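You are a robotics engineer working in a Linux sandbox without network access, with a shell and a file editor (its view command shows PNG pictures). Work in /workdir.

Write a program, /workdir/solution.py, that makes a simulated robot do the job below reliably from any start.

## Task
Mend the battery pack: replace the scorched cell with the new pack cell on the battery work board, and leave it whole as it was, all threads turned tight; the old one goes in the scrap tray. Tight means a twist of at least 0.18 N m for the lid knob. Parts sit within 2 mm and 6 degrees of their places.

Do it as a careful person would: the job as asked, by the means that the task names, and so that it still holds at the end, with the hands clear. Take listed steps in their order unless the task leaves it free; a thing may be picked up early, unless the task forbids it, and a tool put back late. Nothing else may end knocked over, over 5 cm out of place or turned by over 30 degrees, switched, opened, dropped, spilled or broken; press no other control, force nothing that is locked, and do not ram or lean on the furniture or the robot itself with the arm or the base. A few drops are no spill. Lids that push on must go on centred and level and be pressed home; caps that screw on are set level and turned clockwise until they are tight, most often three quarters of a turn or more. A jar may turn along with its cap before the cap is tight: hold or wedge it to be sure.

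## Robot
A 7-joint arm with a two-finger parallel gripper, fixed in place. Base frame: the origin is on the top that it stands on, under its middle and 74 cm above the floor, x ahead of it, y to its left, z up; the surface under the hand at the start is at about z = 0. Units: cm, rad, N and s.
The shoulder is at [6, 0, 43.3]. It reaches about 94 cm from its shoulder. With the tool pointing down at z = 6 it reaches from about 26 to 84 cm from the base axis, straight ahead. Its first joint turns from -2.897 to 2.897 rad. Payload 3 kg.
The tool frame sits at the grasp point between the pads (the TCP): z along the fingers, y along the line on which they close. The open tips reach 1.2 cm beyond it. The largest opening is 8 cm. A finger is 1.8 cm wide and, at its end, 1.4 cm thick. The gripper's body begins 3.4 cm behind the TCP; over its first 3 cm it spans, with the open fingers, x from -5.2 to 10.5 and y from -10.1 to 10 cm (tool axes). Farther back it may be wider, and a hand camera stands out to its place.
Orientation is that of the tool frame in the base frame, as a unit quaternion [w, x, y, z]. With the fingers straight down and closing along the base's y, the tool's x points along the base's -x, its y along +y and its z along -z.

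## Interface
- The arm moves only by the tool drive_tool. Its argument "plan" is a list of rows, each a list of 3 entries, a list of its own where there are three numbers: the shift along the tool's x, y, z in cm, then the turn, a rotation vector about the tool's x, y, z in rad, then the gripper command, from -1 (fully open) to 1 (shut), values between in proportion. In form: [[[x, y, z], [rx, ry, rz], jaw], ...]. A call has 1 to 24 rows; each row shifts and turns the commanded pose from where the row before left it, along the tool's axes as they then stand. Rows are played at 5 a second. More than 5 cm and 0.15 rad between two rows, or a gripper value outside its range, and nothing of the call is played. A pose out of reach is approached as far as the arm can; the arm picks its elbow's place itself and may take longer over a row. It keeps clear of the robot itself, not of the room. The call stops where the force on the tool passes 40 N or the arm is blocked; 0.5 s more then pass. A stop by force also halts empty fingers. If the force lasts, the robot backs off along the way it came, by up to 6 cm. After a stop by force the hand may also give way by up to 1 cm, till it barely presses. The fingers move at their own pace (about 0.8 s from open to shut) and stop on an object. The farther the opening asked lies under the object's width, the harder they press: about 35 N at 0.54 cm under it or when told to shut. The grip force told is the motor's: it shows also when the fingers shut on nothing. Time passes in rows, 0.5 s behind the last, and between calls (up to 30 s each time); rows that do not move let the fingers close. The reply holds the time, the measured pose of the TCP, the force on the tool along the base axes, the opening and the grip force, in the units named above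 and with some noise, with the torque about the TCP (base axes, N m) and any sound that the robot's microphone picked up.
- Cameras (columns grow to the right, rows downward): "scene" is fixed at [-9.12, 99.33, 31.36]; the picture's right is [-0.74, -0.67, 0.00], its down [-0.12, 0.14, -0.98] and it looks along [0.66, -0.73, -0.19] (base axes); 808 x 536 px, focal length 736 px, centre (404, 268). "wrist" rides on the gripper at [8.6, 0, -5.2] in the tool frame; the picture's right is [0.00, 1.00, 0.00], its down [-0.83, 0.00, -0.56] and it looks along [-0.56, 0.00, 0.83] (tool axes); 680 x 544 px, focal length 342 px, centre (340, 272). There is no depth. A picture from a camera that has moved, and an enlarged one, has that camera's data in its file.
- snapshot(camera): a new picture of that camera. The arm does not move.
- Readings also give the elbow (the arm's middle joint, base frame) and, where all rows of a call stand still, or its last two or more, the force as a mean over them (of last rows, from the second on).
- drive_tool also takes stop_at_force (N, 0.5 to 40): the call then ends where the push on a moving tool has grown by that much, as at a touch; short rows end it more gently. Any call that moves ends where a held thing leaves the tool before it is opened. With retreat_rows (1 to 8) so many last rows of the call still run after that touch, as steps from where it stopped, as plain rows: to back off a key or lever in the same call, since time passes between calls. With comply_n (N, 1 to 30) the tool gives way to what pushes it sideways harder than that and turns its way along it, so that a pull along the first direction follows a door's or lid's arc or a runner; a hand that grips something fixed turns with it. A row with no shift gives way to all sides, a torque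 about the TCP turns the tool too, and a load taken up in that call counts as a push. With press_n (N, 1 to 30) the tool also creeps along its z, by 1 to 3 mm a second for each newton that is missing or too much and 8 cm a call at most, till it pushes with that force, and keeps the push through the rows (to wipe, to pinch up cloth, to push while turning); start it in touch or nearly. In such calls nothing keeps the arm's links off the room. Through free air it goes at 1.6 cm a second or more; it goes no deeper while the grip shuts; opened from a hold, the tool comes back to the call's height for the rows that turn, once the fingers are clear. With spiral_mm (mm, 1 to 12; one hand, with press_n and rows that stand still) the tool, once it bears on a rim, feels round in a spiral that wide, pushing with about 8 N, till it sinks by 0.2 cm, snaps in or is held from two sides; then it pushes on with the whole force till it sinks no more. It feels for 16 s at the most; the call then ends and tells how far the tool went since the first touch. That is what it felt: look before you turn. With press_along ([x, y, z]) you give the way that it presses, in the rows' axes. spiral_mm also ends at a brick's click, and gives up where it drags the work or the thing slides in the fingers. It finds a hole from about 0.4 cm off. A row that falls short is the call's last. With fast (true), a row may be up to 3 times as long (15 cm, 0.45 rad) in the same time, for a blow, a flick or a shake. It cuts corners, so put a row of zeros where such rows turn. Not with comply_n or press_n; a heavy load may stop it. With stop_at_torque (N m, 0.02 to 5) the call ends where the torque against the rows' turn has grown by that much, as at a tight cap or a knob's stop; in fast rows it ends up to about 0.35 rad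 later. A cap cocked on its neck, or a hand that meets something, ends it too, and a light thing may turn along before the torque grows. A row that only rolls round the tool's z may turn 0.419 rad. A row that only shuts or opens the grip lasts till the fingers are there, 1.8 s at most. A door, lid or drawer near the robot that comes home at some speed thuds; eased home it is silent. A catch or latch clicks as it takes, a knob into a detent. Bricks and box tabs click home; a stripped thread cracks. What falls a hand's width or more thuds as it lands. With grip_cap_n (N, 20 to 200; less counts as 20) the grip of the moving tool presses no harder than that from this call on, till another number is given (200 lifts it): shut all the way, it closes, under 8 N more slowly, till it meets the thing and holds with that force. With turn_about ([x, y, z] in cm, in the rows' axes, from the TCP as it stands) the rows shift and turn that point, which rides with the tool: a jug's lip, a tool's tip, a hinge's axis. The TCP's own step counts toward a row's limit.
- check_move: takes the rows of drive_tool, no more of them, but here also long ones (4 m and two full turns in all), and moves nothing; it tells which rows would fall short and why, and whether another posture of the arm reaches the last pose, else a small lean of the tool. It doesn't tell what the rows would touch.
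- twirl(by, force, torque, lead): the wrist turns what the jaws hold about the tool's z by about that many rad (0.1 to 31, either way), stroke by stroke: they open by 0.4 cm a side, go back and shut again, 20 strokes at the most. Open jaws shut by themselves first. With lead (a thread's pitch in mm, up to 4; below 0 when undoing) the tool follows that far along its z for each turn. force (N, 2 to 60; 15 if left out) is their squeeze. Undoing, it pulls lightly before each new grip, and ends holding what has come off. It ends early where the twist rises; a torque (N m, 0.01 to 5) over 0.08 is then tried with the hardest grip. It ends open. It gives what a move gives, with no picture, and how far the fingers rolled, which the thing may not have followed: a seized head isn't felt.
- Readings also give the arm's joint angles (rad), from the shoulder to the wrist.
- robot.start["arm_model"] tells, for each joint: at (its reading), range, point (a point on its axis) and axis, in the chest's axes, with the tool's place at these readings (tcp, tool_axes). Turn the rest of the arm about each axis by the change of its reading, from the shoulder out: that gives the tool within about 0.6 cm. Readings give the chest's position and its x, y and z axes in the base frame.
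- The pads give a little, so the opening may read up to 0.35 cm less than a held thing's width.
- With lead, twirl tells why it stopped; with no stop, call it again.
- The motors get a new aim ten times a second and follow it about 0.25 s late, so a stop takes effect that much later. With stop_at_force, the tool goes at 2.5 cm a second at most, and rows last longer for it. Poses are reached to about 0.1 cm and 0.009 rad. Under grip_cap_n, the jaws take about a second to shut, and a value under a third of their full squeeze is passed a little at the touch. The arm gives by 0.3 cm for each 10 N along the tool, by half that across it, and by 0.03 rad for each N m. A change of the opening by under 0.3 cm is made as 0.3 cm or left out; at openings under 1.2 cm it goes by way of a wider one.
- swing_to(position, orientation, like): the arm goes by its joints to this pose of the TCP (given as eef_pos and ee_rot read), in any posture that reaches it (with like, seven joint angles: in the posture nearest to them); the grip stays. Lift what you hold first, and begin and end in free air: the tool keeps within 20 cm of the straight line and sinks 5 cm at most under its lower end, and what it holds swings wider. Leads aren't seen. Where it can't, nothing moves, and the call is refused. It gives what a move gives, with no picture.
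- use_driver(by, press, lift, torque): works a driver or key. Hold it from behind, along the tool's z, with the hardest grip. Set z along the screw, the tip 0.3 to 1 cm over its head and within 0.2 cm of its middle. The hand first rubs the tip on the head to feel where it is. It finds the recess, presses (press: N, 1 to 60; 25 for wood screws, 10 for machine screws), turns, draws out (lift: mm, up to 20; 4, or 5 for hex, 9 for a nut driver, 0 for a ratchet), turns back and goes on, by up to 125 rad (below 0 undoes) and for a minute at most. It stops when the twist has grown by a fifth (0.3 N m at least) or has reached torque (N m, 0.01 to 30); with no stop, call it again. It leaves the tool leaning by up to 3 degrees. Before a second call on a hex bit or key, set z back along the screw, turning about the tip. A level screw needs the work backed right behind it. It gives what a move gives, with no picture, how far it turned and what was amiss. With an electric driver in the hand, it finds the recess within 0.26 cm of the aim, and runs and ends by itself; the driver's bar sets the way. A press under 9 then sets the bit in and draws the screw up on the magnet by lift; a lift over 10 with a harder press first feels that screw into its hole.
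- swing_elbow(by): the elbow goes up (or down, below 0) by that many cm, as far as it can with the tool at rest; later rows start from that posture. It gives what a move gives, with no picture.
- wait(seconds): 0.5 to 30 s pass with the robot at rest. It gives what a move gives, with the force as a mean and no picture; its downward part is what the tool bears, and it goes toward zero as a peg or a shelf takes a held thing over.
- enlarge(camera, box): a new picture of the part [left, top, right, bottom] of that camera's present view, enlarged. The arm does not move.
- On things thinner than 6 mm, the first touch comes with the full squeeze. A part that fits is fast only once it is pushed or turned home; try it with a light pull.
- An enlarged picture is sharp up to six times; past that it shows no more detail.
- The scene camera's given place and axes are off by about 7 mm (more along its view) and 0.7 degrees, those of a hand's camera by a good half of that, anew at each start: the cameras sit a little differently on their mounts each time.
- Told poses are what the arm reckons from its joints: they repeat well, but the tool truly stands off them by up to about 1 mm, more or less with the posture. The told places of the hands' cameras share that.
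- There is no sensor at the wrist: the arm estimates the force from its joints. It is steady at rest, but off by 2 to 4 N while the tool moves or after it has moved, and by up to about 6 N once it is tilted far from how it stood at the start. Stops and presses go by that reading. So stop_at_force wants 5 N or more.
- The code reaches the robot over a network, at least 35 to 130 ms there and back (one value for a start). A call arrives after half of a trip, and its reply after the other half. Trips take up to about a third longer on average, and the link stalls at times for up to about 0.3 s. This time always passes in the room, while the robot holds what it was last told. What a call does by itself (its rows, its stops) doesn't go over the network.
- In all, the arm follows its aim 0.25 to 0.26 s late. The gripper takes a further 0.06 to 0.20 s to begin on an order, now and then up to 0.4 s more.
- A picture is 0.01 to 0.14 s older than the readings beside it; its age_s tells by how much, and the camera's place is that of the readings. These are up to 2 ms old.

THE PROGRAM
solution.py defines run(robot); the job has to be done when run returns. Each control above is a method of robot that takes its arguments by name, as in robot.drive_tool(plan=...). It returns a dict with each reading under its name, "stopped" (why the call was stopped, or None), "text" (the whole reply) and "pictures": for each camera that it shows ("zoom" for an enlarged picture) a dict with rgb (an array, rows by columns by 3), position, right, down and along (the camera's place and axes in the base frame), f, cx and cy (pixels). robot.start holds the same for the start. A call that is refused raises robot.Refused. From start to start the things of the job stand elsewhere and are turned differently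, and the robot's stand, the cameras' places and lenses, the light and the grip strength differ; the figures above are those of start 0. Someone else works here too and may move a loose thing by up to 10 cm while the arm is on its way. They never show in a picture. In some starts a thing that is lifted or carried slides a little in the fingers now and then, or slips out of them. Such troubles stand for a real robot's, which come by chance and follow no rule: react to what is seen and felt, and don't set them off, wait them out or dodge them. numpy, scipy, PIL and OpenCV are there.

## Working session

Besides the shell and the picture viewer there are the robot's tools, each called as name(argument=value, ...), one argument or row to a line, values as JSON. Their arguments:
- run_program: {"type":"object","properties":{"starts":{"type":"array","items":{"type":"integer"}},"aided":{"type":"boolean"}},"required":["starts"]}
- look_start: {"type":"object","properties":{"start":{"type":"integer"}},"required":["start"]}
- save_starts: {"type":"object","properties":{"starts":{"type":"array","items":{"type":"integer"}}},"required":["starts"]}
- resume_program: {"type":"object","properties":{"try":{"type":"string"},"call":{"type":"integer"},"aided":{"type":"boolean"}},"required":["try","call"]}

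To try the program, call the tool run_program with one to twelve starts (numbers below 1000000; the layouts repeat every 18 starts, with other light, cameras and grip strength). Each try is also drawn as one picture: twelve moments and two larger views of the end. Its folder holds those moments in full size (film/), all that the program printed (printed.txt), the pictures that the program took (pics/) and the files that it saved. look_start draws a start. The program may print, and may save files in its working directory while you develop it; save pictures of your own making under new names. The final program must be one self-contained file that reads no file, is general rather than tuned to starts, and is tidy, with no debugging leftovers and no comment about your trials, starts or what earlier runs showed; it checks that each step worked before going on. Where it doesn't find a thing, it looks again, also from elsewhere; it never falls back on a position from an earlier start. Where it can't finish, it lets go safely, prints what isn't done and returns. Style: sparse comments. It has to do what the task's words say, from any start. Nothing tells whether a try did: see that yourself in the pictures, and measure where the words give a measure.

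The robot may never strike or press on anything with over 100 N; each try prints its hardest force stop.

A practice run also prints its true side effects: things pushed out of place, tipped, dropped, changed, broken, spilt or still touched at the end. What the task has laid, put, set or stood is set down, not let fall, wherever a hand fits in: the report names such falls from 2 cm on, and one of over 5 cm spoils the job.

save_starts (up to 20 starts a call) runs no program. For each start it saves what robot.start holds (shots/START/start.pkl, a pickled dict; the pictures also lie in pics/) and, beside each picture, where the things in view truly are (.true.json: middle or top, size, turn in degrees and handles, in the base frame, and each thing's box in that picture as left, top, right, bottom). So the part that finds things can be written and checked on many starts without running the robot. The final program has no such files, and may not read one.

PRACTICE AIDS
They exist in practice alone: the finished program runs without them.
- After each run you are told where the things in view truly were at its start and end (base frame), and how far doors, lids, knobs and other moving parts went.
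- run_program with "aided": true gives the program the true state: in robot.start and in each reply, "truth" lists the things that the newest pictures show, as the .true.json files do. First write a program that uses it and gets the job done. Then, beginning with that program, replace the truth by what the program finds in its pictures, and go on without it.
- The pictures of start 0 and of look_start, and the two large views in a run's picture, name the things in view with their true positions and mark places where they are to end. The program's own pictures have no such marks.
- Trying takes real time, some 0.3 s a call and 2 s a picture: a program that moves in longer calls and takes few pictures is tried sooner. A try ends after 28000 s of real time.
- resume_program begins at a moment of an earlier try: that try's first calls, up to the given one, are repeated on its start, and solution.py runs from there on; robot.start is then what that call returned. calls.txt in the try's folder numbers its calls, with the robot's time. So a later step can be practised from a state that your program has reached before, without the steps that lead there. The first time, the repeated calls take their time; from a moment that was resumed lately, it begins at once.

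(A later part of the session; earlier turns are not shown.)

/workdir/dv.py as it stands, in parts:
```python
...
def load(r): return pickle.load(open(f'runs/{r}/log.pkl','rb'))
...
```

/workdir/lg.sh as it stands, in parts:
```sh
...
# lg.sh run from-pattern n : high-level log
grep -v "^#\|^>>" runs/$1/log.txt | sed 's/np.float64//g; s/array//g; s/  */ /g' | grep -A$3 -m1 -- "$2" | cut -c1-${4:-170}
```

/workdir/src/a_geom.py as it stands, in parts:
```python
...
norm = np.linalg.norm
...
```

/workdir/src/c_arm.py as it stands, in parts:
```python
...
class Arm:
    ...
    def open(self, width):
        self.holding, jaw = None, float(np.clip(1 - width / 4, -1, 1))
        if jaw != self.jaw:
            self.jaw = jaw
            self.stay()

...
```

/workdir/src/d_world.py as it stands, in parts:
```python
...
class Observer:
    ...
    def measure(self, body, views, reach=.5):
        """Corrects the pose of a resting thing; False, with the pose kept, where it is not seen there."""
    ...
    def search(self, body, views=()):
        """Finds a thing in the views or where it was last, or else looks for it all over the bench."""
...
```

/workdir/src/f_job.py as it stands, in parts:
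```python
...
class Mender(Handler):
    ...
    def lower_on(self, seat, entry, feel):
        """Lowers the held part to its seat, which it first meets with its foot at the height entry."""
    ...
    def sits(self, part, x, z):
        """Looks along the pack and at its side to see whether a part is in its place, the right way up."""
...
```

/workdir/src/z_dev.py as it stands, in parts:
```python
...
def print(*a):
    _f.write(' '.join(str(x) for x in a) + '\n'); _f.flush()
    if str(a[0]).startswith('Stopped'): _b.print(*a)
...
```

run_program(
  starts=[15,16,8,3,9,10],
  aided=true,
)

```text
start 15: the program ran to its end; ended at 905 s after 581 calls; force stops 0; side effects: none; picture: runs/014_start15/film.png
truly, at the start (base frame, cm): pack cell middle [37.7, -33.8, 5.4], turned 0.0 degrees; pack cell middle [39.8, -33.8, 5.4], turned 0.0 degrees; pack cell middle [42.0, -33.8, 5.4], turned 0.0 degrees; pack cell middle [17.5, -42.5, 0.9], turned 3.0 degrees; pack cell middle [46.3, -33.8, 5.4], turned 0.0 degrees; pack lid middle [42.0, -33.8, 9.6], turned 0.0 degrees; lid knob middle [35.2, -33.8, 11.4], turned 0.0 degrees; lid knob middle [48.8, -33.8, 11.4], turned 0.0 degrees; scorched cell middle [44.1, -33.8, 5.4], turned 0.0 degrees; scrap top [58.4, -32.4, 1.8], turned 100.0 degrees; battery pack leaflet middle [42.0, -8.0, 13.3], turned 0.0 degrees; battery work board middle [42.0, -28.8, 1.6], turned 0.0 degrees; cell case middle [42.0, -33.8, 6.4], turned 0.0 degrees; scrap tray middle [58.4, -32.4, 2.5], turned 100.0 degrees
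truly, at the end (base frame, cm): pack cell middle [37.7, -33.7, 5.5], turned -2.0 degrees; pack cell middle [39.8, -33.8, 5.5], turned -2.0 degrees; pack cell middle [42.0, -33.8, 5.4], turned -1.0 degrees; pack cell middle [44.1, -33.8, 5.4], turned 136.0 degrees; pack cell middle [46.3, -33.8, 5.4], turned 0.0 degrees; pack lid middle [42.0, -33.7, 9.6], turned -1.0 degrees; lid knob middle [35.2, -33.7, 11.5], turned -166.0 degrees; lid knob middle [48.8, -33.9, 11.4], turned 113.0 degrees; scorched cell middle [58.5, -32.7, 5.1], turned 55.0 degrees; scrap top [58.4, -32.4, 1.8], turned 100.0 degrees; cell case middle [42.0, -33.8, 6.4], turned -1.0 degrees; scrap tray middle [58.4, -32.4, 2.5], turned 100.0 degrees; battery work board middle [42.0, -28.8, 1.6], turned 0.0 degrees; battery pack leaflet middle [42.0, -8.0, 13.3], turned 0.0 degrees

start 16: the program ran to its end; ended at 927 s after 607 calls; force stops 0; side effects: none; picture: runs/014_start16/film.png
truly, at the start (base frame, cm): pack cell middle [57.6, 2.8, 5.4], turned 45.0 degrees; pack cell middle [59.1, 4.3, 5.4], turned 45.0 degrees; pack cell middle [60.7, 5.8, 5.4], turned 45.0 degrees; pack cell middle [50.9, -15.8, 0.9], turned -117.0 degrees; pack cell middle [63.7, 8.9, 5.4], turned 45.0 degrees; pack lid middle [60.7, 5.8, 9.6], turned 45.0 degrees; lid knob middle [55.9, 1.0, 11.4], turned 45.0 degrees; lid knob middle [65.5, 10.6, 11.4], turned 45.0 degrees; scorched cell middle [62.2, 7.3, 5.4], turned 45.0 degrees; scrap top [74.6, 20.9, 1.8], turned 45.0 degrees; grey work t-shirt middle [17.4, -43.2, 4.4], its own corners (two of the hem, then the upper outer ends) [[24.6, -49.2, 0.3], [15.3, -43.8, 0.2], [32.2, -39.8, 1.2], [18.0, -52.3, 0.1]], the middle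 of its top edge [11.8, -33.1, 0.5], 12% lying open
truly, at the end (base frame, cm): pack cell middle [57.6, 2.8, 5.5], turned 45.0 degrees; pack cell middle [59.1, 4.3, 5.5], turned 45.0 degrees; pack cell middle [60.7, 5.8, 5.4], turned 45.0 degrees; pack cell middle [62.2, 7.4, 5.4], turned 115.0 degrees; pack cell middle [63.7, 8.8, 5.4], turned 45.0 degrees; pack lid middle [60.6, 5.8, 9.6], turned 45.0 degrees; lid knob middle [55.8, 1.0, 11.4], turned 177.0 degrees; lid knob middle [65.5, 10.6, 11.4], turned 148.0 degrees; scorched cell middle [74.4, 20.9, 5.1], turned 46.0 degrees; scrap top [74.6, 20.9, 1.8], turned 45.0 degrees; cell case middle [60.7, 5.8, 6.4], turned 45.0 degrees; battery work board middle [57.1, 9.4, 1.6], turned 45.0 degrees; scrap tray middle [74.6, 20.9, 2.5], turned 45.0 degrees; battery pack leaflet middle [39.6, 24.5, 13.3], turned 51.0 degrees

start 8: the program ran to its end; ended at 842 s after 568 calls; force stops 0; side effects: none; picture: runs/014_start8/film.png
truly, at the start (base frame, cm): pack cell middle [68.2, 13.4, 5.4], turned 45.0 degrees; pack cell middle [69.7, 14.9, 5.4], turned 45.0 degrees; pack cell middle [71.3, 16.4, 5.4], turned 45.0 degrees; pack cell middle [62.6, 5.3, 4.7], turned -130.0 degrees; pack cell middle [74.3, 19.5, 5.4], turned 45.0 degrees; pack lid middle [71.3, 16.4, 9.6], turned 45.0 degrees; lid knob middle [66.5, 11.6, 11.4], turned 45.0 degrees; lid knob middle [76.1, 21.2, 11.4], turned 45.0 degrees; scorched cell middle [72.8, 17.9, 5.4], turned 45.0 degrees; scrap top [85.2, 31.5, 1.8], turned 45.0 degrees; grey work t-shirt middle [28.0, -32.6, 4.4], its own corners (two of the hem, then the upper outer ends) [[35.2, -38.6, 0.3], [25.9, -33.2, 0.2], [42.8, -29.1,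 1.2], [28.6, -41.6, 0.1]], the middle of its top edge [22.5, -22.5, 0.5], 12% lying open
truly, at the end (base frame, cm): pack cell middle [68.2, 13.4, 5.5], turned 45.0 degrees; pack cell middle [69.7, 14.9, 5.5], turned 45.0 degrees; pack cell middle [71.3, 16.4, 5.4], turned 45.0 degrees; pack cell middle [72.8, 18.0, 5.4], turned -175.0 degrees; pack cell middle [74.3, 19.4, 5.4], turned 45.0 degrees; pack lid middle [71.2, 16.4, 9.6], turned 44.0 degrees; lid knob middle [66.4, 11.6, 11.4], turned -174.0 degrees; lid knob middle [76.1, 21.2, 11.4], turned 153.0 degrees; scorched cell middle [82.4, 28.9, 5.1], turned 1.0 degrees; scrap top [85.2, 31.5, 1.8], turned 45.0 degrees; cell case middle [71.2, 16.4, 6.4], turned 45.0 degrees; battery work board middle [67.7, 20.0, 1.6], turned 45.0 degrees; scrap tray middle [85.2, 31.5, 2.5], turned 45.0 degrees; battery pack leaflet middle [51.0, 36.7, 13.3], turned 50.0 degrees

start 3: the program ran to its end; ended at 798 s after 555 calls; force stops 0; side effects: none; picture: runs/014_start3/film.png
truly, at the start (base frame, cm): pack cell middle [57.7, -23.8, 5.4], turned 0.0 degrees; pack cell middle [59.8, -23.8, 5.4], turned 0.0 degrees; pack cell middle [62.0, -23.8, 5.4], turned 0.0 degrees; pack cell middle [73.9, -24.7, 4.7], turned 129.0 degrees; pack cell middle [66.3, -23.8, 5.4], turned 0.0 degrees; pack lid middle [62.0, -23.8, 9.6], turned 0.0 degrees; lid knob middle [55.2, -23.8, 11.4], turned 0.0 degrees; lid knob middle [68.8, -23.8, 11.4], turned 0.0 degrees; scorched cell middle [64.1, -23.8, 5.4], turned 0.0 degrees; scrap top [82.5, -23.0, 1.8], turned 0.0 degrees; battery pack leaflet middle [61.8, 3.1, 13.3], turned 1.0 degrees; battery work board middle [62.0, -18.8, 1.6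], turned 0.0 degrees; cell case middle [62.0, -23.8, 6.4], turned 0.0 degrees
truly, at the end (base frame, cm): pack cell middle [57.7, -23.8, 5.5], turned 0.0 degrees; pack cell middle [59.9, -23.8, 5.5], turned 0.0 degrees; pack cell middle [62.0, -23.8, 5.4], turned 0.0 degrees; pack cell middle [64.1, -23.8, 5.4], turned 129.0 degrees; pack cell middle [66.3, -23.9, 5.4], turned -1.0 degrees; pack lid middle [62.0, -23.8, 9.6], turned -1.0 degrees; lid knob middle [55.2, -23.8, 11.4], turned 102.0 degrees; lid knob middle [68.8, -23.9, 11.4], turned 83.0 degrees; scorched cell middle [78.5, -23.0, 5.1], turned 46.0 degrees; scrap top [82.5, -23.0, 1.8], turned 0.0 degrees; cell case middle [62.0, -23.8, 6.4], turned -1.0 degrees; battery work board middle [62.0, -18.8, 1.6], turned 0.0 degrees; scrap tray middle [82.5, -23.0, 2.5], turned 0.0 degrees; battery pack leaflet middle [61.8, 3.1, 13.3], turned 1.0 degrees

start 9: the program ran to its end; ended at 796 s after 553 calls; force stops 0; side effects: none; picture: runs/014_start9/film.png
truly, at the start (base frame, cm): pack cell middle [57.6, 16.9, 5.4], turned 45.0 degrees; pack cell middle [59.1, 18.4, 5.4], turned 45.0 degrees; pack cell middle [60.7, 20.0, 5.4], turned 45.0 degrees; pack cell middle [40.7, 2.7, 4.7], turned -180.0 degrees; pack cell middle [63.7, 23.0, 5.4], turned 45.0 degrees; pack lid middle [60.7, 20.0, 9.6], turned 45.0 degrees; lid knob middle [55.9, 15.2, 11.4], turned 45.0 degrees; lid knob middle [65.5, 24.8, 11.4], turned 45.0 degrees; scorched cell middle [62.2, 21.5, 5.4], turned 45.0 degrees; scrap top [74.6, 35.0, 1.8], turned 45.0 degrees; battery pack leaflet middle [40.8, 40.2, 13.3], turned 48.0 degrees; battery work board middle [57.1, 23.5, 1.6], turned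 45.0 degrees
truly, at the end (base frame, cm): pack cell middle [57.6, 17.0, 5.5], turned 44.0 degrees; pack cell middle [59.1, 18.5, 5.5], turned 44.0 degrees; pack cell middle [60.7, 20.0, 5.4], turned 45.0 degrees; pack cell middle [62.2, 21.4, 5.4], turned -169.0 degrees; pack cell middle [63.7, 23.0, 5.4], turned 44.0 degrees; pack lid middle [60.6, 20.0, 9.6], turned 44.0 degrees; lid knob middle [55.8, 15.2, 11.4], turned -160.0 degrees; lid knob middle [65.5, 24.7, 11.4], turned 54.0 degrees; scorched cell middle [71.9, 32.1, 5.1], turned 91.0 degrees; scrap top [74.6, 35.0, 1.8], turned 45.0 degrees; cell case middle [60.6, 19.9, 6.4], turned 45.0 degrees; battery work board middle [57.1, 23.5, 1.6], turned 45.0 degrees; scrap tray middle [74.6, 35.0, 2.5], turned 45.0 degrees; battery pack leaflet middle [40.8, 40.2, 13.3], turned 48.0 degrees

start 10: the program ran to its end; ended at 799 s after 543 calls; force stops 0; side effects: none; picture: runs/014_start10/film.png
truly, at the start (base frame, cm): pack cell middle [61.2, 13.4, 5.4], turned 45.0 degrees; pack cell middle [62.7, 14.9, 5.4], turned 45.0 degrees; pack cell middle [64.2, 16.4, 5.4], turned 45.0 degrees; pack cell middle [57.0, 0.3, 3.3], turned 19.0 degrees; pack cell middle [67.2, 19.4, 5.4], turned 45.0 degrees; pack lid middle [64.2, 16.4, 9.6], turned 45.0 degrees; lid knob middle [59.4, 11.6, 11.4], turned 45.0 degrees; lid knob middle [69.0, 21.2, 11.4], turned 45.0 degrees; scorched cell middle [65.7, 17.9, 5.4], turned 45.0 degrees; scrap top [74.1, 29.8, 1.8], turned 116.0 degrees; cell case middle [64.2, 16.4, 6.4], turned 45.0 degrees; battery work board middle [60.7, 19.9, 1.6], turned 45.0 degrees; battery pack leaflet middle [44.8, 37.1, 13.3], turned 39.0 degrees
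truly, at the end (base frame, cm): pack cell middle [61.1, 13.3, 5.5], turned 45.0 degrees; pack cell middle [62.6, 14.8, 5.5], turned 43.0 degrees; pack cell middle [64.2, 16.4, 5.4], turned 45.0 degrees; pack cell middle [65.6, 17.9, 5.4], turned 33.0 degrees; pack cell middle [67.2, 19.4, 5.4], turned 44.0 degrees; pack lid middle [64.1, 16.4, 9.6], turned 44.0 degrees; lid knob middle [59.3, 11.6, 11.5], turned 90.0 degrees; lid knob middle [69.0, 21.1, 11.4], turned 137.0 degrees; scorched cell middle [73.9, 29.9, 5.1], turned 27.0 degrees; scrap top [74.1, 29.8, 1.8], turned 116.0 degrees; cell case middle [64.2, 16.4, 6.4], turned 44.0 degrees; scrap tray middle [74.1, 29.8, 2.5], turned 116.0 degrees; battery work board middle [60.7, 19.9, 1.6], turned 45.0 degrees; battery pack leaflet middle [44.8, 37.1, 13.3], turned 39.0 degrees
```

```bash
cd /workdir; cat > st.py <<'E'
import sys,glob,pickle,re,numpy as np
np.set_printoptions(suppress=True,precision=2,linewidth=200)
for d in sorted(glob.glob(f'/workdir/runs/{sys.argv[1]}_start*'),key=lambda d:int(d.split('start')[1])):
    try: L=open(d+'/log.txt').read().split('\n')
    except Exception: print(d,'no log'); continue
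    rec=pickle.load(open(d+'/rec.pkl','rb')); q=np.array([x['joint angles'] for n,k,x in rec if 'joint angles' in x])
    c=lambda p:sum(bool(re.search(p,l)) for l in L)
    F=max(np.linalg.norm(x['force']) for n,k,x in rec if 'force' in x)
    print(d.split('/')[-1],'search',c('^>> search'),'take',c('^>> take'),'rearr',c('^>> rearr'),'lowerF',c('^<< lower_on.*False'),'sitsF',c('^<< sits.*False'),'measF',c('^<< measure.*False'),'lost',c('left the tool'),'spiral',c('spiral_mm'),'tight',c('^>> tighten'),'elbow',c('swing'),'F %.0f'%F,'q5-7',q.min(0)[4:],q.max(0)[4:],[l for l in L if l.startswith(('Stopped','END','Traceback'))])
E
python3 st.py 014; grep swing runs/014_start15/log.txt | cut -c1-250 | head -12
```

```text
014_start3 search 3 take 8 rearr 0 lowerF 0 sitsF 0 measF 1 lost 0 spiral 0 tight 3 elbow 13 F 6 q5-7 [-0.94  0.18 -3.48] [1.03 1.07 1.85] ['END 555 calls 2038 s real']
014_start8 search 2 take 8 rearr 0 lowerF 0 sitsF 0 measF 0 lost 0 spiral 0 tight 3 elbow 18 F 5 q5-7 [-0.9   0.25 -3.46] [0.92 1.19 1.99] ['END 568 calls 2156 s real']
014_start9 search 2 take 8 rearr 0 lowerF 0 sitsF 0 measF 0 lost 0 spiral 0 tight 3 elbow 15 F 8 q5-7 [-0.91 -0.11 -3.49] [0.98 1.04 1.72] ['END 553 calls 2239 s real']
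014_start10 search 2 take 8 rearr 0 lowerF 0 sitsF 0 measF 0 lost 0 spiral 0 tight 3 elbow 9 F 6 q5-7 [-0.97  0.21 -3.49] [1.04 1.05 1.76] ['END 543 calls 1992 s real']
014_start15 search 2 take 9 rearr 1 lowerF 0 sitsF 0 measF 0 lost 0 spiral 0 tight 3 elbow 15 F 9 q5-7 [-1.    0.09 -3.49] [1.41 1.47 1.76] ['END 581 calls 2249 s real']
014_start16 search 2 take 9 rearr 1 lowerF 0 sitsF 0 measF 0 lost 0 spiral 0 tight 3 elbow 15 F 6 q5-7 [-1.08  0.03 -3.48] [1.04 1.52 1.81] ['END 607 calls 2316 s real']
#27 46.4 swing 0 {'by': 30} [-24.99  -0.46  19.02] w-1.03 e [0.01 0.   0.02] [-1. -4.  2.] F [1.1, 0.4, 1.3] -0.03 g 8.0 0.0 q7 -0.101 out of reach, approached as far as the arm can: row 1
#33 58.6 swing 0 {'by': 30} [-23.84 -17.12   7.91] w2.20 e [ 0.07 -0.07 -0.  ] [ 1. -1.  3.] F [-0.6, 1.6, 1.4] 0.03 g 8.0 0.0 q7 -3.185 out of reach, approached as far as the arm can: row 1
#41 72.3 swing 0 {'by': 30} [-6.82 -0.02 15.28] w-2.70 e [-0.01 -0.02 -0.02] [-6. -1. -1.] F [0.2, 0.0, 1.2] 0.15 g 4.0 0.0 q7 1.56 out of reach, approached as far as the arm can: row 1
#72 128.8 swing 0 {'by': 30} [-3.99 -9.92 14.28] w1.70 e [ 0.02 -0.02  0.  ] [-1. -3. -2.] F [-0.4, 1.8, 1.4] -0.06 g 2.65 37.4 q7 -2.182 out of reach, approached as far as the arm can: row 1
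#83 151.2 swing 0 {'by': 30} [ 6.8   0.01 15.27] w-2.70 e [ 0.    0.   -0.03] [-3.  1.  0.] F [0.4, -0.6, 0.3] 0.09 g 4.05 0.1 q7 1.749 out of reach, approached as far as the arm can: row 1
#120 213.7 swing 0 {'by': 30} [  7.04 -10.99  14.24] w1.76 e [ 0.04 -0.   -0.01] [ 1. -3. -1.] F [1.1, -0.2, 1.2] -0.06 g 2.69 37.5 q7 -2.368 out of reach, approached as far as the arm can: row 1
#211 344.9 swing 0 {'by': 30} [-23.2  -30.04  16.51] w-0.87 e [ 0.06 -0.03  0.  ] [-3. -1.  3.] F [2.2, 0.2, -0.7] 0.04 g 3.14 0.1 q7 -0.096 out of reach, approached as far as the arm can: row 1
#223 370.0 swing 0 {'by': 30} [-21.07 -24.64   8.46] w2.23 e [ 0.03 -0.04 -0.03] [-0.  3. -0.] F [0.7, -0.8, 0.4] -0.03 g 1.69 36.6 q7 -2.779 out of reach, approached as far as the arm can: row 1
#262 427.4 swing 0 {'by': 30} [ 2.28 -6.   16.46] w1.59 e [ 0.06 -0.02 -0.04] [-3.  0. -2.] F [-0.7, 1.8, 1.1] 0.0 g 3.11 0.1 q7 -2.155 out of reach, approached as far as the arm can: row 1
#267 431.6 swing 0 {'by': 30} [ 2.16 -0.04 16.48] w1.51 e [-0.03 -0.02 -0.02] [-3.  0. -2.] F [0.8, -1.0, -0.8] 0.07 g 3.11 0.1 q7 -2.065 out of reach, approached as far as the arm can: row 1
#273 437.8 swing 0 {'by': 30} [ 0.13  0.01 16.52] w2.61 e [ 0.07 -0.02  0.02] [-1. -4.  2.] F [0.8, 1.9, 1.0] -0.01 g 3.11 0.0 q7 -3.143 out of reach, approached as far as the arm can: row 1
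#312 490.1 swing 0 {'by': 30} [ 0.05 -0.07 16.5 ] w2.62 e [ 0.   -0.05 -0.  ] [ 2. -0.  4.] F [1.4, -1.7, 0.9] -0.04 g 2.92 0.1 q7 -3.159 out of reach, approached as far as the arm can: row 1
```

View /workdir/runs/014_start15/film.png

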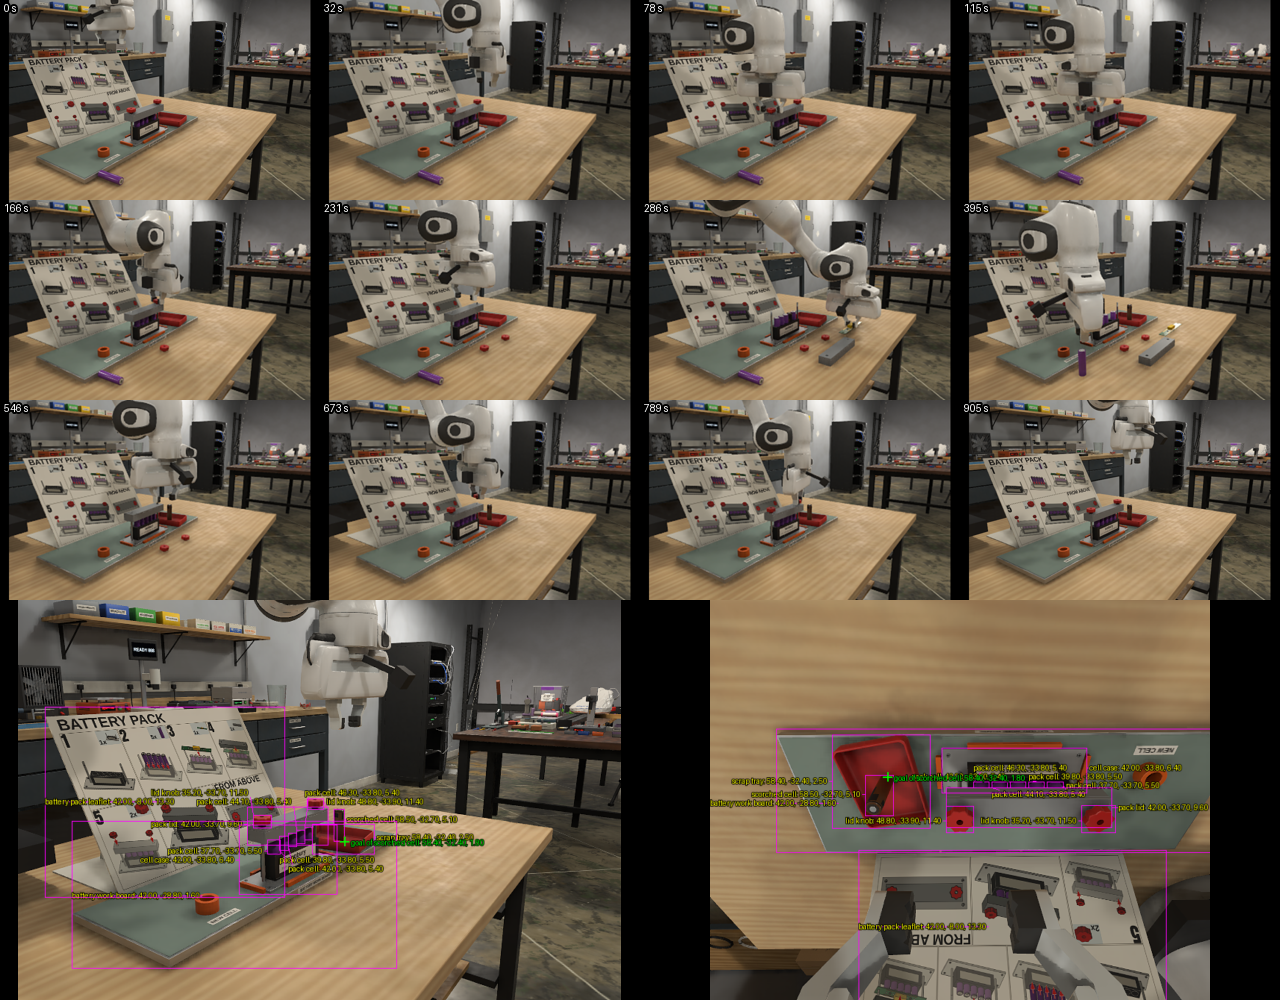

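```bash
cd /workdir && grep -v "^#" runs/014_start3/log.txt | sed 's/np.float64//g; s/array//g; s/  */ /g' | grep -B6 -A22 "measure.*False" | cut -c1-260; grep -h "^CAM" runs/014_start3/log.txt; grep -c "left the tool" runs/01[0-4]*/log.txt | grep -v ":0"
```

```text
>> set_down scorched cell
 fit fit_grip [0.52]
 fit fit_grip [0.7]
 fit fit_grip [0.72]
<< check_grip scorched cell [16.66 0.93 3.98 45.14 0.37] cpu 0.1 grip [ 0.13 -0.01 -6.03 0.19 -0.81] seen [-0.18 -0. -5.8 0.22 -1.48] 0.51
 fit measure [0.45]
<< measure scrap tray False [20.63 0.82 1.4 0.06 0. ] cpu 0.0
>> search scrap tray
>> look_closely scorched cell
<< look_closely scorched cell [16.66 0.93 3.98 45.14 0.37] cpu 0.6
<< search scrap tray [20.52 0.85 1.4 0.54 0. ] cpu 0.6
TRUTH [('pack cell', ([-4.2, 0. , 5.5]), 0), ('pack cell', ([-2.1, 0.1, 5.5]), 0), ('pack cell', ([0.1, 0.1, 5.5]), 0), ('pack cell', ([12. , -0.8, 4.7]), 0), ('pack cell', ([4.3, 0.1, 5.5]), 0), ('pack lid', ([ 1.2, -17.9, 1.1]), 0), ('lid knob', ([ -7.9, -10
 fit measure [0.59]
<< measure scorched cell True [ 16.5 0.81 1.8 -68.45 0. ] cpu 0.0
<< set_down scorched cell True [ 16.5 0.81 1.8 -68.45 0. ] cpu 0.9
<< park scorched cell [ 16.5 0.81 1.8 -68.45 0. ] cpu 0.9
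<< scrap True cpu 1.7
>> mount new cell
 fit measure [1.]
<< measure case True [-0.05 -0.02 0. 0.41 0. ] cpu 0.1
>> pick new cell
>> take new cell
 fit measure [1.]
<< measure new cell True [11.9 -0.88 1.4 0.14 0. ] cpu 0.0
 fit seize [0.98]
 fit fit_grip [0.97]
<< seize new cell True [11.93 -0.88 1.4 0.14 0.55] cpu 0.1 grip [ 0.04 -0.08 -6.09 -0.45 0.46] seen [-0.04 -0.06 -5.98 -0.37 -0.44] 0.97
<< take new cell True [11.93 -0.88 1.4 0.14 0.55] cpu 0.2
<< pick new cell [11.93 -0.88 1.4 0.14 0.55] cpu 0.2
CAM [ 0.116  0.179 -0.596 -0.005  0.008  0.007] [1.072 1.079 1.05 ] [ 61.889 -23.856   0.   ] [20.56  0.77  1.4  -0.14  0.  ] [11.91 -0.88  1.4   0.14  0.  ]
runs/012_start5/log.txt:1
runs/013_start35/log.txt:1
```

```bash
cd /workdir && for r in 012_start5 013_start35; do grep -B4 -A14 "left the tool" runs/$r/log.txt | sed 's/np.float64//g; s/array//g; s/  */ /g' | cut -c1-230; echo; done; python3 st.py 012
```

```text
#206 354.8 drive 4 [-21.03 5.85 4.26] w0.83 e [ 0.08 -0.12 -0.04] [ 1. -1. 10.] F [0.1, -0.1, -0.5] -0.1 g 1.53 30.8 q7 -1.787 
<< take contact board True [-20.92 5.92 1.4 45.5 0. ] cpu 0.2
<< pick contact board [-20.92 5.92 1.4 45.5 0. ] cpu 0.2
>> insert contact board
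#207 356.3 drive 17 [-21.1 5.84 12.09] w0.83 e [-18.99 -10.7 -2.11] [ -0. 0. 798.] F [-0.5, 0.3, -0.2] -0.06 g 0.0 23.3 q7 -1.752 stopped in row 5: the held thing left the tool; the commanded pose is now the measured one
#208 357.5 drive 1 [-21.09 5.85 12.06] w0.83 e [ 0. 0.01 -0.03] [-0. -0. 0.] F [0.2, 0.3, 0.1] -0.04 g 2.89 0.0 q7 -1.752 
#209 359.4 drive 6 [-21.1 5.86 16.57] w0.83 e [-0.01 0.02 -0.02] [-0. -0. 0.] F [-0.9, 0.6, 0.0] -0.09 g 2.89 0.0 q7 -1.695 
>> search contact board
#210 361.2 drive 6 [-21.04 5.94 24.03] w0.83 e [-0.05 -0.02 0.03] [ 1. -1. 0.] F [-0.5, -0.6, 0.0] 0.01 g 2.89 0.1 q7 -1.597 
#211 362.1 drive 1 {'stop_at_force': 14} [-21.04 5.94 24.02] w0.83 e [-0.05 -0.02 0.02] [ 1. -1. 0.] F [-0.7, -0.6, 0.1] 0.01 g 2.89 0.0 q7 -1.597 
#212 snapshot 
#213 366.6 drive 17 [-21.07 5.71 16.96] w2.10 e [ 0.01 0.02 -0.04] [ 3. 2. -1.] F [-0.7, 0.4, 1.0] 0.2 g 2.89 0.2 q7 -2.988 
#214 367.5 drive 1 {'stop_at_force': 14} [-21.08 5.73 16.99] w2.10 e [-0.01 0.02 -0.01] [ 3. 2. -1.] F [-0.5, 0.4, 1.1] 0.19 g 2.89 0.1 q7 -2.988 
#215 snapshot 
#216 371.9 drive 18 [-21.11 5.73 16.96] w-0.00 e [-0.03 -0. -0.04] [ 3. -1. -2.] F [-0.8, -0.6, -0.2] 0.13 g 2.89 0.1 q7 -1.087 
#217 372.7 drive 1 {'stop_at_force': 14} [-21.11 5.73 16.96] w0.00 e [-0.03 -0. -0.04] [2. 1. 0.] F [-0.9, -0.5, -0.3] 0.14 g 2.89 0.1 q7 -1.089 
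#218 snapshot 
#219 377.1 drive 18 [-21.07 5.68 17.02] w-2.10 e [ 0.03 -0. 0.02] [ 0. 3. -2.] F [-0.6, -1.4, 0.0] -0.01 g 2.89 0.0 q7 0.745 
#220 378.0 drive 1 {'stop_at_force': 14} [-21.09 5.68 17.02] w-2.10 e [ 0.02 -0.02 0.02] [ 0. 3. -0.] F [-0.5, -1.5, -0.1] -0.03 g 2.89 0.0 q7 0.744 

<< seize new cell True [-25.02 4.02 2.31 90.04 90. ] cpu 0.1 grip [-3.72 0.06 -5. 0.49 44.69] seen [-3.6 0.06 -5.13 0.61 40.9 ] 1.0
#90 157.1 drive 4 [-25. -2.19 4.19] w-1.20 e [ 0.04 -0.02 0.02] [ 1. -0. 5.] F [2.0, 0.8, 1.3] 0.26 g 1.67 37.2 q7 -0.117 
<< take new cell True [-25.02 4.02 2.31 90.04 90. ] cpu 0.1
>> set_down new cell
#91 158.8 drive 24 [-25.02 -2.14 9.78] w-1.19 e [ 2.2 -1.26 0. ] [ 212. 1268. -1057.] F [1.7, 0.1, -0.2] 0.18 g 0.0 29.3 q7 -0.096 stopped in row 6: the held thing left the tool; the commanded pose is now the measured one
#92 160.0 drive 1 [-25. -2.14 9.77] w-1.19 e [ 0.02 0.01 -0.01] [ 0. -0. -0.] F [2.0, 0.0, 0.1] 0.21 g 3.19 0.0 q7 -0.096 
#93 161.8 drive 6 [-24.96 -5.3 12.95] w-1.17 e [ 0.01 -0.01 -0.04] [-1. 0. -2.] F [1.5, 1.2, 0.8] 0.19 g 3.19 0.0 q7 -0.068 
>> search new cell
>> look_closely 
#94 165.4 drive 15 [-24.96 0.85 16.98] w-2.10 e [ 0.02 0.05 -0.02] [-2. -0. -0.] F [0.5, 0.3, 0.3] 0.08 g 3.19 0.1 q7 0.712 
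#95 166.2 drive 1 {'stop_at_force': 14} [-24.98 0.83 16.98] w-2.10 e [ 0.02 0.03 -0.02] [-1. 1. 1.] F [0.4, 0.1, 0.5] 0.05 g 3.19 0.1 q7 0.71 
#96 snapshot 
#97 170.7 drive 19 [-24.98 0.86 16.98] w-0.01 e [-0. 0.05 -0.02] [-4. 1. -4.] F [0.3, -0.1, -1.0] -0.05 g 3.19 0.1 q7 -1.091 
#98 171.5 drive 1 {'stop_at_force': 14} [-24.97 0.87 16.98] w-0.01 e [-0. 0.06 -0.02] [-4. 1. -4.] F [0.2, 0.1, -1.1] -0.08 g 3.19 0.0 q7 -1.091 
#99 snapshot 
#100 176.0 drive 19 [-25.03 0.88 16.96] w2.10 e [-0.05 0.03 -0.04] [ 1. 4. -1.] F [0.8, 0.7, -0.3] 0.01 g 3.19 0.0 q7 -2.981 
#101 176.8 drive 1 {'stop_at_force': 14} [-25.03 0.88 16.96] w2.10 e [-0.05 0.03 -0.04] [ 1. 4. -1.] F [0.9, 0.7, -0.2] 0.01 g 3.19 0.1 q7 -2.981 
#102 snapshot 
<< look_closely cpu 1.7

012_start2 search 2 take 8 rearr 0 lowerF 0 sitsF 0 measF 0 lost 0 spiral 0 tight 3 elbow 0 F 6 q5-7 [-0.71 -0.02 -3.38] [0.8  1.1  1.62] ['END 487 calls 1853 s real']
012_start3 search 2 take 13 rearr 10 lowerF 0 sitsF 0 measF 0 lost 0 spiral 0 tight 0 elbow 0 F 5 q5-7 [-0.46  0.09 -3.24] [0.86 1.   1.52] ['Stopped: repeated attempts failed. Not done: put the new cell in; put back the contact board; put back the lid; screw on the first lid knob; screw on the second lid knob; tighten the second lid knob; tighten the first lid knob', 'END 398 calls 1328 s real']
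012_start5 search 3 take 9 rearr 0 lowerF 0 sitsF 0 measF 0 lost 1 spiral 0 tight 3 elbow 0 F 10 q5-7 [-0.36 -0.1  -3.48] [1.04 1.01 1.44] ['END 474 calls 2037 s real']
012_start7 search 2 take 8 rearr 0 lowerF 1 sitsF 0 measF 1 lost 0 spiral 1 tight 3 elbow 0 F 11 q5-7 [-0.37 -0.37 -3.46] [2.11 0.93 1.38] ['END 527 calls 2209 s real']
012_start15 search 10 take 7 rearr 8 lowerF 0 sitsF 1 measF 9 lost 0 spiral 0 tight 0 elbow 0 F 9 q5-7 [-1.21  0.09 -3.55] [1.45 1.48 1.7 ] ['Stopped: repeated attempts failed. Not done: put the new cell in; put back the contact board; put back the lid; screw on the first lid knob; screw on the second lid knob; tighten the second lid knob; tighten the first lid knob', 'END 441 calls 1463 s real']
012_start16 search 2 take 9 rearr 1 lowerF 0 sitsF 0 measF 0 lost 0 spiral 0 tight 3 elbow 0 F 6 q5-7 [-1.41 -0.27 -3.13] [0.48 1.5  2.07] ['END 516 calls 2121 s real']
```

```bash
cd /workdir && ls runs/009_start7; grep -n -B7 -A3 "left the" runs/009_start7/log.txt runs/00[6-8]*/log.txt runs/00[2-8]*/printed.txt runs/009_start7/calls.txt 2>/dev/null | sed 's/np.float64//g; s/array//g; s/  */ /g' | cut -c1-220 | head -50; grep -h "check_grip" runs/01[24]*/log.txt | grep "^<<" | sed 's/  */ /g' | awk '{print}' | python3 -c "
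import sys,re,numpy as np
for l in sys.stdin:
    m=re.findall(r'\[([^\]]*)\]',l); 
    if len(m)>=3 and m[1]==m[2]: print(l.strip()[:170])
"
```

```text
calls.txt
film
film.png
log.txt
pics
printed.txt
rec.pkl
solution.py
runs/009_start7/log.txt-198- fit seize [0.79]
runs/009_start7/log.txt-199- fit fit_grip [0.75]
runs/009_start7/log.txt-200-<< seize contact board True [-0. 0.02 8.7 0.08 0. ] cpu 0.1 grip [ 0.03 -0. -1.73 0.01 0.13] seen [ 0.02 0. -1.7 0.01 0.23] 0.75
runs/009_start7/log.txt-201-<< pick contact board [-0. 0.02 8.7 0.08 0. ] cpu 0.2
runs/009_start7/log.txt-202-#124 221.1 drive 9 [-0.12 0.11 13.99] w-0.39 e [-0.04 0.01 -0. ] [-0. 0. 6.] F [0.7, -0.6, -0.9] -0.11 g 1.51 35.3 q7 -0.707 
runs/009_start7/log.txt-203->> park contact board
runs/009_start7/log.txt-204->> set_down contact board
runs/009_start7/log.txt:205:#125 223.5 drive 19 [-13.3 -9.32 13.99] w-0.08 e [ 1.45 8.08 10.26] [1. 0. 3.] F [0.2, -0.3, -0.1] -0.19 g 0.0 24.2 q7 -1.073 heard: thud | stopped in row 8: the held thing left the tool; the 
runs/009_start7/log.txt-206->> recover contact board
runs/009_start7/log.txt-207->> search contact board
runs/009_start7/log.txt-208-#126 225.1 drive 1 [-13.28 -9.31 13.97] w-0.08 e [ 0. 0.02 -0.02] [-2. -1. -2.] F [0.4, 0.1, -0.3] -0.13 g 7.99 0.1 q7 -1.07 
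--
runs/007_start22/printed.txt-140-#170 228.3 466 drive [69.0, 14.14, 13.64] e[-0.09 -0. 0.04][ 1. -2. -1.] F [2.1, -0.1, -0.3] Tz 0.08 g 0.0 0.1 q7 -2.939 
runs/007_start22/printed.txt-141- T [('lid knob', [48.1, 7.3, 2.2], -9.0, 0, [1.4, 2.9]), ('lid knob', [50.8, 4.4, 2.2], -24.0, 0, [1.4, 2.9]), ('cell case', [64.2, 9.3, 6.4], 45.0, 0, [1.4, 11.3])]
runs/007_start22/printed.txt-142-#172 229.8 469 drive {'stop_at_force': 6} [69.0, 14.21, 12.55] e[-0.09 0.07 0.45][ 1. -2. -1.] F [0.4, 1.0, -0.4] Tz 0.02 g 0.0 0.0 q7 -2.934 stopped in row 1: the force on the tool chang
runs/007_start22/printed.txt-143- T [('lid knob', [48.1, 7.3, 2.2], -9.0, 0, [1.4, 2.9]), ('lid knob', [50.8, 4.4, 2.2], -24.0, 0, [1.4, 2.9])]
runs/007_start22/printed.txt-144-#174 233.2 475 drive {'stop_at_torque': 0.25} [68.96, 14.11, 12.46] e[-0.13 -0.03 0. ][ 3. -4. -12.] F [0.8, -1.0, 1.6] Tz -0.02 g 0.0 0.1 q7 1.761 
runs/007_start22/printed.txt-145- T [('pack lid', [64.3, 9.2, 9.6], 45.0, 0, [8.5, 10.7]), ('lid knob', [48.1, 7.3, 2.2], -9.0, 0, [1.4, 2.9]), ('lid knob', [50.8, 4.4, 2.2], -24.0, 0, [1.4, 2.9]), ('cell case', [64.2, 9
runs/007_start22/printed.txt-146-#176 237.3 480 drive [68.98, 14.08, 12.44] e[-0.11 -0.06 -0.02][ 2. -2. 2.] F [0.3, 0.3, 0.6] Tz 0.06 g 3.7 0.1 q7 -2.939 
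runs/007_start22/printed.txt:147:#177 240.8 488 drive {'stop_at_torque': 0.25} [69.05, 14.05, 12.47] e[-0.04 -0.09 0.1 ][ 1. -5. 765.] F [-0.3, -1.3, 3.7] Tz -0.11 g 0.0 30.9 q7 1.087 stopped in row 14: the held thing le
runs/007_start22/printed.txt-148- T [('pack lid', [64.3, 9.3, 9.6], 45.0, 0, [8.5, 10.7]), ('lid knob', [48.1, 7.3, 2.2], -9.0, 0, [1.4, 2.9]), ('lid knob', [50.8, 4.4, 2.2], -24.0, 0, [1.4, 2.9]), ('cell case', [64.2, 9
runs/007_start22/printed.txt-149-#179 242.2 490 drive [69.05, 14.04, 12.47] e[ 0. -0.01 0. ][ 0. 0. -3.] F [0.7, 0.1, 2.0] Tz -0.13 g 3.99 0.2 q7 1.091 
runs/007_start22/printed.txt-150-#180 242.9 491 drive [68.97, 14.1, 16.4] e[-0.08 0.05 -0.07][ 2. -3. -3.] F [1.8, -0.2, 0.4] Tz 0.01 g 3.99 0.0 q7 1.103 
--
runs/007_start25/printed.txt-138-#168 237.7 497 drive [58.43, 24.79, 13.84] e[-0.03 -0.01 0.24][-5. 2. 0.] F [-0.6, -3.1, 7.6] Tz 0.08 g 2.62 29.1 q7 -2.751 
runs/007_start25/printed.txt-139- T [('lid knob', [37.4, 17.8, 2.2], -21.0, 0, [1.4, 2.9]), ('lid knob', [58.2, 24.5, 12.0], 145.0, 0, [11.3, 12.8]), ('cell case', [53.6, 19.9, 6.4], 45.0, 0, [1.4, 11.3])]
runs/007_start25/printed.txt-140-#170 238.8 502 drive {'stop_at_force': 6} [58.44, 24.78, 13.83] e[-0.02 -0.02 1.73][-5. 2. 0.] F [2.3, -1.7, 2.0] Tz 0.05 g 2.62 28.7 q7 -2.752 stopped in row 1: the force on the tool cha
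runs/007_start25/printed.txt-141- T [('lid knob', [37.4, 17.8, 2.2], -21.0, 0, [1.4, 2.9]), ('lid knob', [58.3, 24.5, 12.0], 145.0, 0, [11.3, 12.8])]
runs/007_start25/printed.txt-142-#172 242.3 516 drive {'stop_at_torque': 0.25} [58.43, 24.82, 13.75] e[-0.03 0.02 0.01][-1. 1. 17.] F [1.9, -3.1, 1.2] Tz 0.0 g 2.62 28.8 q7 1.932 
runs/007_start25/printed.txt-143- T [('pack lid', [53.6, 20.0, 9.6], 45.0, 0, [8.5, 10.7]), ('lid knob', [37.4, 17.8, 2.2], -21.0, 0, [1.4, 2.9]), ('lid knob', [58.5, 24.8, 12.1], -162.0, 2, [11.3, 12.9]), ('cell case', 
runs/007_start25/printed.txt-144-#174 246.2 522 drive [58.39, 24.81, 13.75] e[-0.07 0.01 0.01][-3. 1. 13.] F [1.3, -1.3, 0.7] Tz 0.08 g 3.72 0.0 q7 -2.784 
runs/007_start25/printed.txt:145:#175 248.7 528 drive {'stop_at_torque': 0.25} [58.43, 24.76, 13.76] e[-0.03 -0.04 0.11][ -0. 4. -2908.] F [2.7, -2.0, 0.2] Tz 0.09 g 0.0 21.5 q7 -0.934 stopped in row 7: the held thing le
runs/007_start25/printed.txt-146- T [('pack lid', [53.6, 20.0, 9.6], 45.0, 0, [8.5, 10.7]), ('lid knob', [37.4, 17.8, 2.2], -21.0, 0, [1.4, 2.9]), ('lid knob', [58.5, 24.7, 11.8], 120.0, 0, [11.0, 12.5]), ('cell case', [
runs/007_start25/printed.txt-147-#177 250.0 531 drive [58.44, 24.77, 13.75] e[ 0.01 0.01 -0.01][ 0. -0. 2.] F [2.8, -1.9, 0.1] Tz 0.09 g 4.0 0.1 q7 -0.935 
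runs/007_start25/printed.txt-148-#178 250.8 532 drive [58.43, 24.75, 17.75] e[ 0. -0.01 -0.01][3. 1. 2.] F [1.3, -0.2, 0.9] Tz 0.05 g 4.0 0.0 q7 -0.977 
--
runs/007_start4/printed.txt-133-#162 221.2 434 drive [64.18, 9.35, 9.97] e[-0.03 0. -0.02][ 1. -2. 1.] F [-0.4, -1.0, 1.0] Tz 0.03 g 5.59 0.0 q7 -0.449 
runs/007_start4/printed.txt-134-#163 222.2 435 drive [64.14, 9.32, 15.99] e[-0.07 -0.03 -0.01][ 1. -2. 4.] F [-0.3, -1.7, 1.1] Tz -0.07 g 5.59 0.0 q7 -0.475 
runs/007_start4/printed.txt-135- T [('pack lid', [64.1, 9.3, 9.6], 45.0, 0, [8.5, 10.7]), ('lid knob', [47.8, 7.2, 2.2], 2.0, 0, [1.4, 2.9]), ('lid knob', [50.8, 4.3, 2.2], -19.0, 0, [1.4, 2.9]), ('cell case', [64.2, 9.3
runs/007_start4/printed.txt-136-#165 223.6 438 drive [50.75, 4.22, 16.07] e[-0.04 -0.1 0.07][ 0. -6. 4.] F [1.0, -0.4, 0.2] Tz -0.06 g 3.79 0.0 q7 -0.531 
runs/007_start4/printed.txt-137-#166 225.1 439 drive [50.76, 4.15, 4.14] e[-0.03 -0.17 0.15][1. 3. 1.] F [-1.3, -3.4, 6.8] Tz 0.12 g 3.79 0.1 q7 -0.426 
runs/007_start4/printed.txt-138-#167 226.1 441 drive [50.78, 4.2, 4.01] e[-0.01 -0.12 0.02][1. 3. 4.] F [-0.2, -0.6, 2.6] Tz 0.02 g 2.62 31.8 q7 -0.426 
runs/007_start4/printed.txt-139-#169 227.3 445 drive [50.72, 4.23, 15.0] e[-0.07 -0.09 0. ][0. 4. 4.] F [0.2, -1.1, -0.5] Tz -0.22 g 2.62 32.1 q7 -0.511 
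runs/007_start4/printed.txt:140:#170 232.2 452 drive [69.0, 14.11, 14.97] e[-0.01 -0.06 -0.03][-3. 5. 8.] F [-2.0, -0.4, 0.9] Tz 0.12 g 0.0 24.7 q7 -2.955 stopped in row 22: the held thing left the tool; the commanded po
runs/007_start4/printed.txt-141-#171 233.0 453 drive [69.05, 14.17, 13.62] e[ 0.04 -0. 0.02][-3. 5. -2.] F [-0.8, 0.2, 3.0] Tz 0.0 g 0.0 25.0 q7 -2.946 
runs/007_start4/printed.txt-142-#172 233.7 454 drive [69.02, 14.21, 13.62] e[0.04 0.03 0.02][-3. 5. -2.] F [-0.6, -0.5, 2.9] Tz -0.03 g 0.0 24.1 q7 -2.944 
runs/007_start4/printed.txt-143- T [('lid knob', [47.8, 7.2, 2.2], 2.0, 0, [1.4, 2.9]), ('lid knob', [68.1, 13.9, 11.5], 126.0, 4, [10.6, 12.4]), ('cell case', [64.2, 9.3, 6.4], 45.0, 0, [1.4, 11.3])]
--
runs/007_start7/printed.txt-85-#104 172.2 367 drive [55.12, 21.57, 14.06] e[0.02 0.07 0.06][ 3. -3. -1.] F [0.2, 0.2, -0.1] Tz -0.11 g 3.53 0.1 q7 -0.152 
runs/007_start7/printed.txt-86-#106 173.3 369 drive [60.7, 27.22, 14.0] e[-0.06 0.06 -0. ][-2. 3. -1.] F [0.3, -0.3, -0.3] Tz -0.02 g 3.53 0.0 q7 -0.129 
<< check_grip lid [ -3.94 -17.06 2.16 -0.62 0.06] cpu 0.1 grip [ 0.03 -0.01 -1.55 -0.03 -0.07] seen [ 0.03 -0.01 -1.55 -0.03 -0.07] 0.7
<< check_grip new cell [-19.91 -9.93 3.18 45.34 89.09] cpu 0.1 grip [ 3.2 0.05 -0.66 0.78 -89.15] seen [ 3.2 0.05 -0.66 0.78 -89.15] 0.5
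<< check_grip contact board [-0.13 0.13 12.02 0.5 0.9 ] cpu 0.1 grip [ 0.04 -0.02 -2.14 -0.01 -0.67] seen [ 0.04 -0.02 -2.14 -0.01 -0.67] 0.75
<< check_grip new cell [-15.12 3.91 10.16 135.32 179.49] cpu 0.1 grip [ -0.02 -0.06 1.77 -127.29 -126.65] seen [ -0.02 -0.06 1.77 -127.29 -126.65] 0.71
<< check_grip lid [-15.86 -18.08 2.25 0.71 0.06] cpu 0.1 grip [-0.01 -0.02 -1.57 0.07 -0.01] seen [-0.01 -0.02 -1.57 0.07 -0.01] 0.76
<< check_grip scorched cell [20.03 0.91 4.26 0.45 0.51] cpu 0.1 grip [-0.39 0.02 -5.78 0.33 -0.76] seen [-0.39 0.02 -5.78 0.33 -0.76] 0.47
<< check_grip first lid knob [ -6.47 -0.05 12.45 149.03 0.43] cpu 0.1 grip [-0.27 -0.01 -1.57 -0.18 -0.52] seen [-0.27 -0.01 -1.57 -0.18 -0.52] 0.76
<< check_grip first lid knob [ -6.56 -0.05 12.49 148.54 0.29] cpu 0.1 grip [-0.42 -0.02 -1.55 -0.18 -0.66] seen [-0.42 -0.02 -1.55 -0.18 -0.66] 0.76
<< check_grip contact board [-28.92 -12.08 1.92 -44.71 0.71] cpu 0.1 grip [ 0.13 0.01 -2.16 -0.08 -1.06] seen [ 0.13 0.01 -2.16 -0.08 -1.06] 0.77
<< check_grip lid [ 0.09 -19.13 2.16 -0.14 0.07] cpu 0.1 grip [ 0.1 0.01 -1.59 -0.04 -0.31] seen [ 0.1 0.01 -1.59 -0.04 -0.31] 0.73
```

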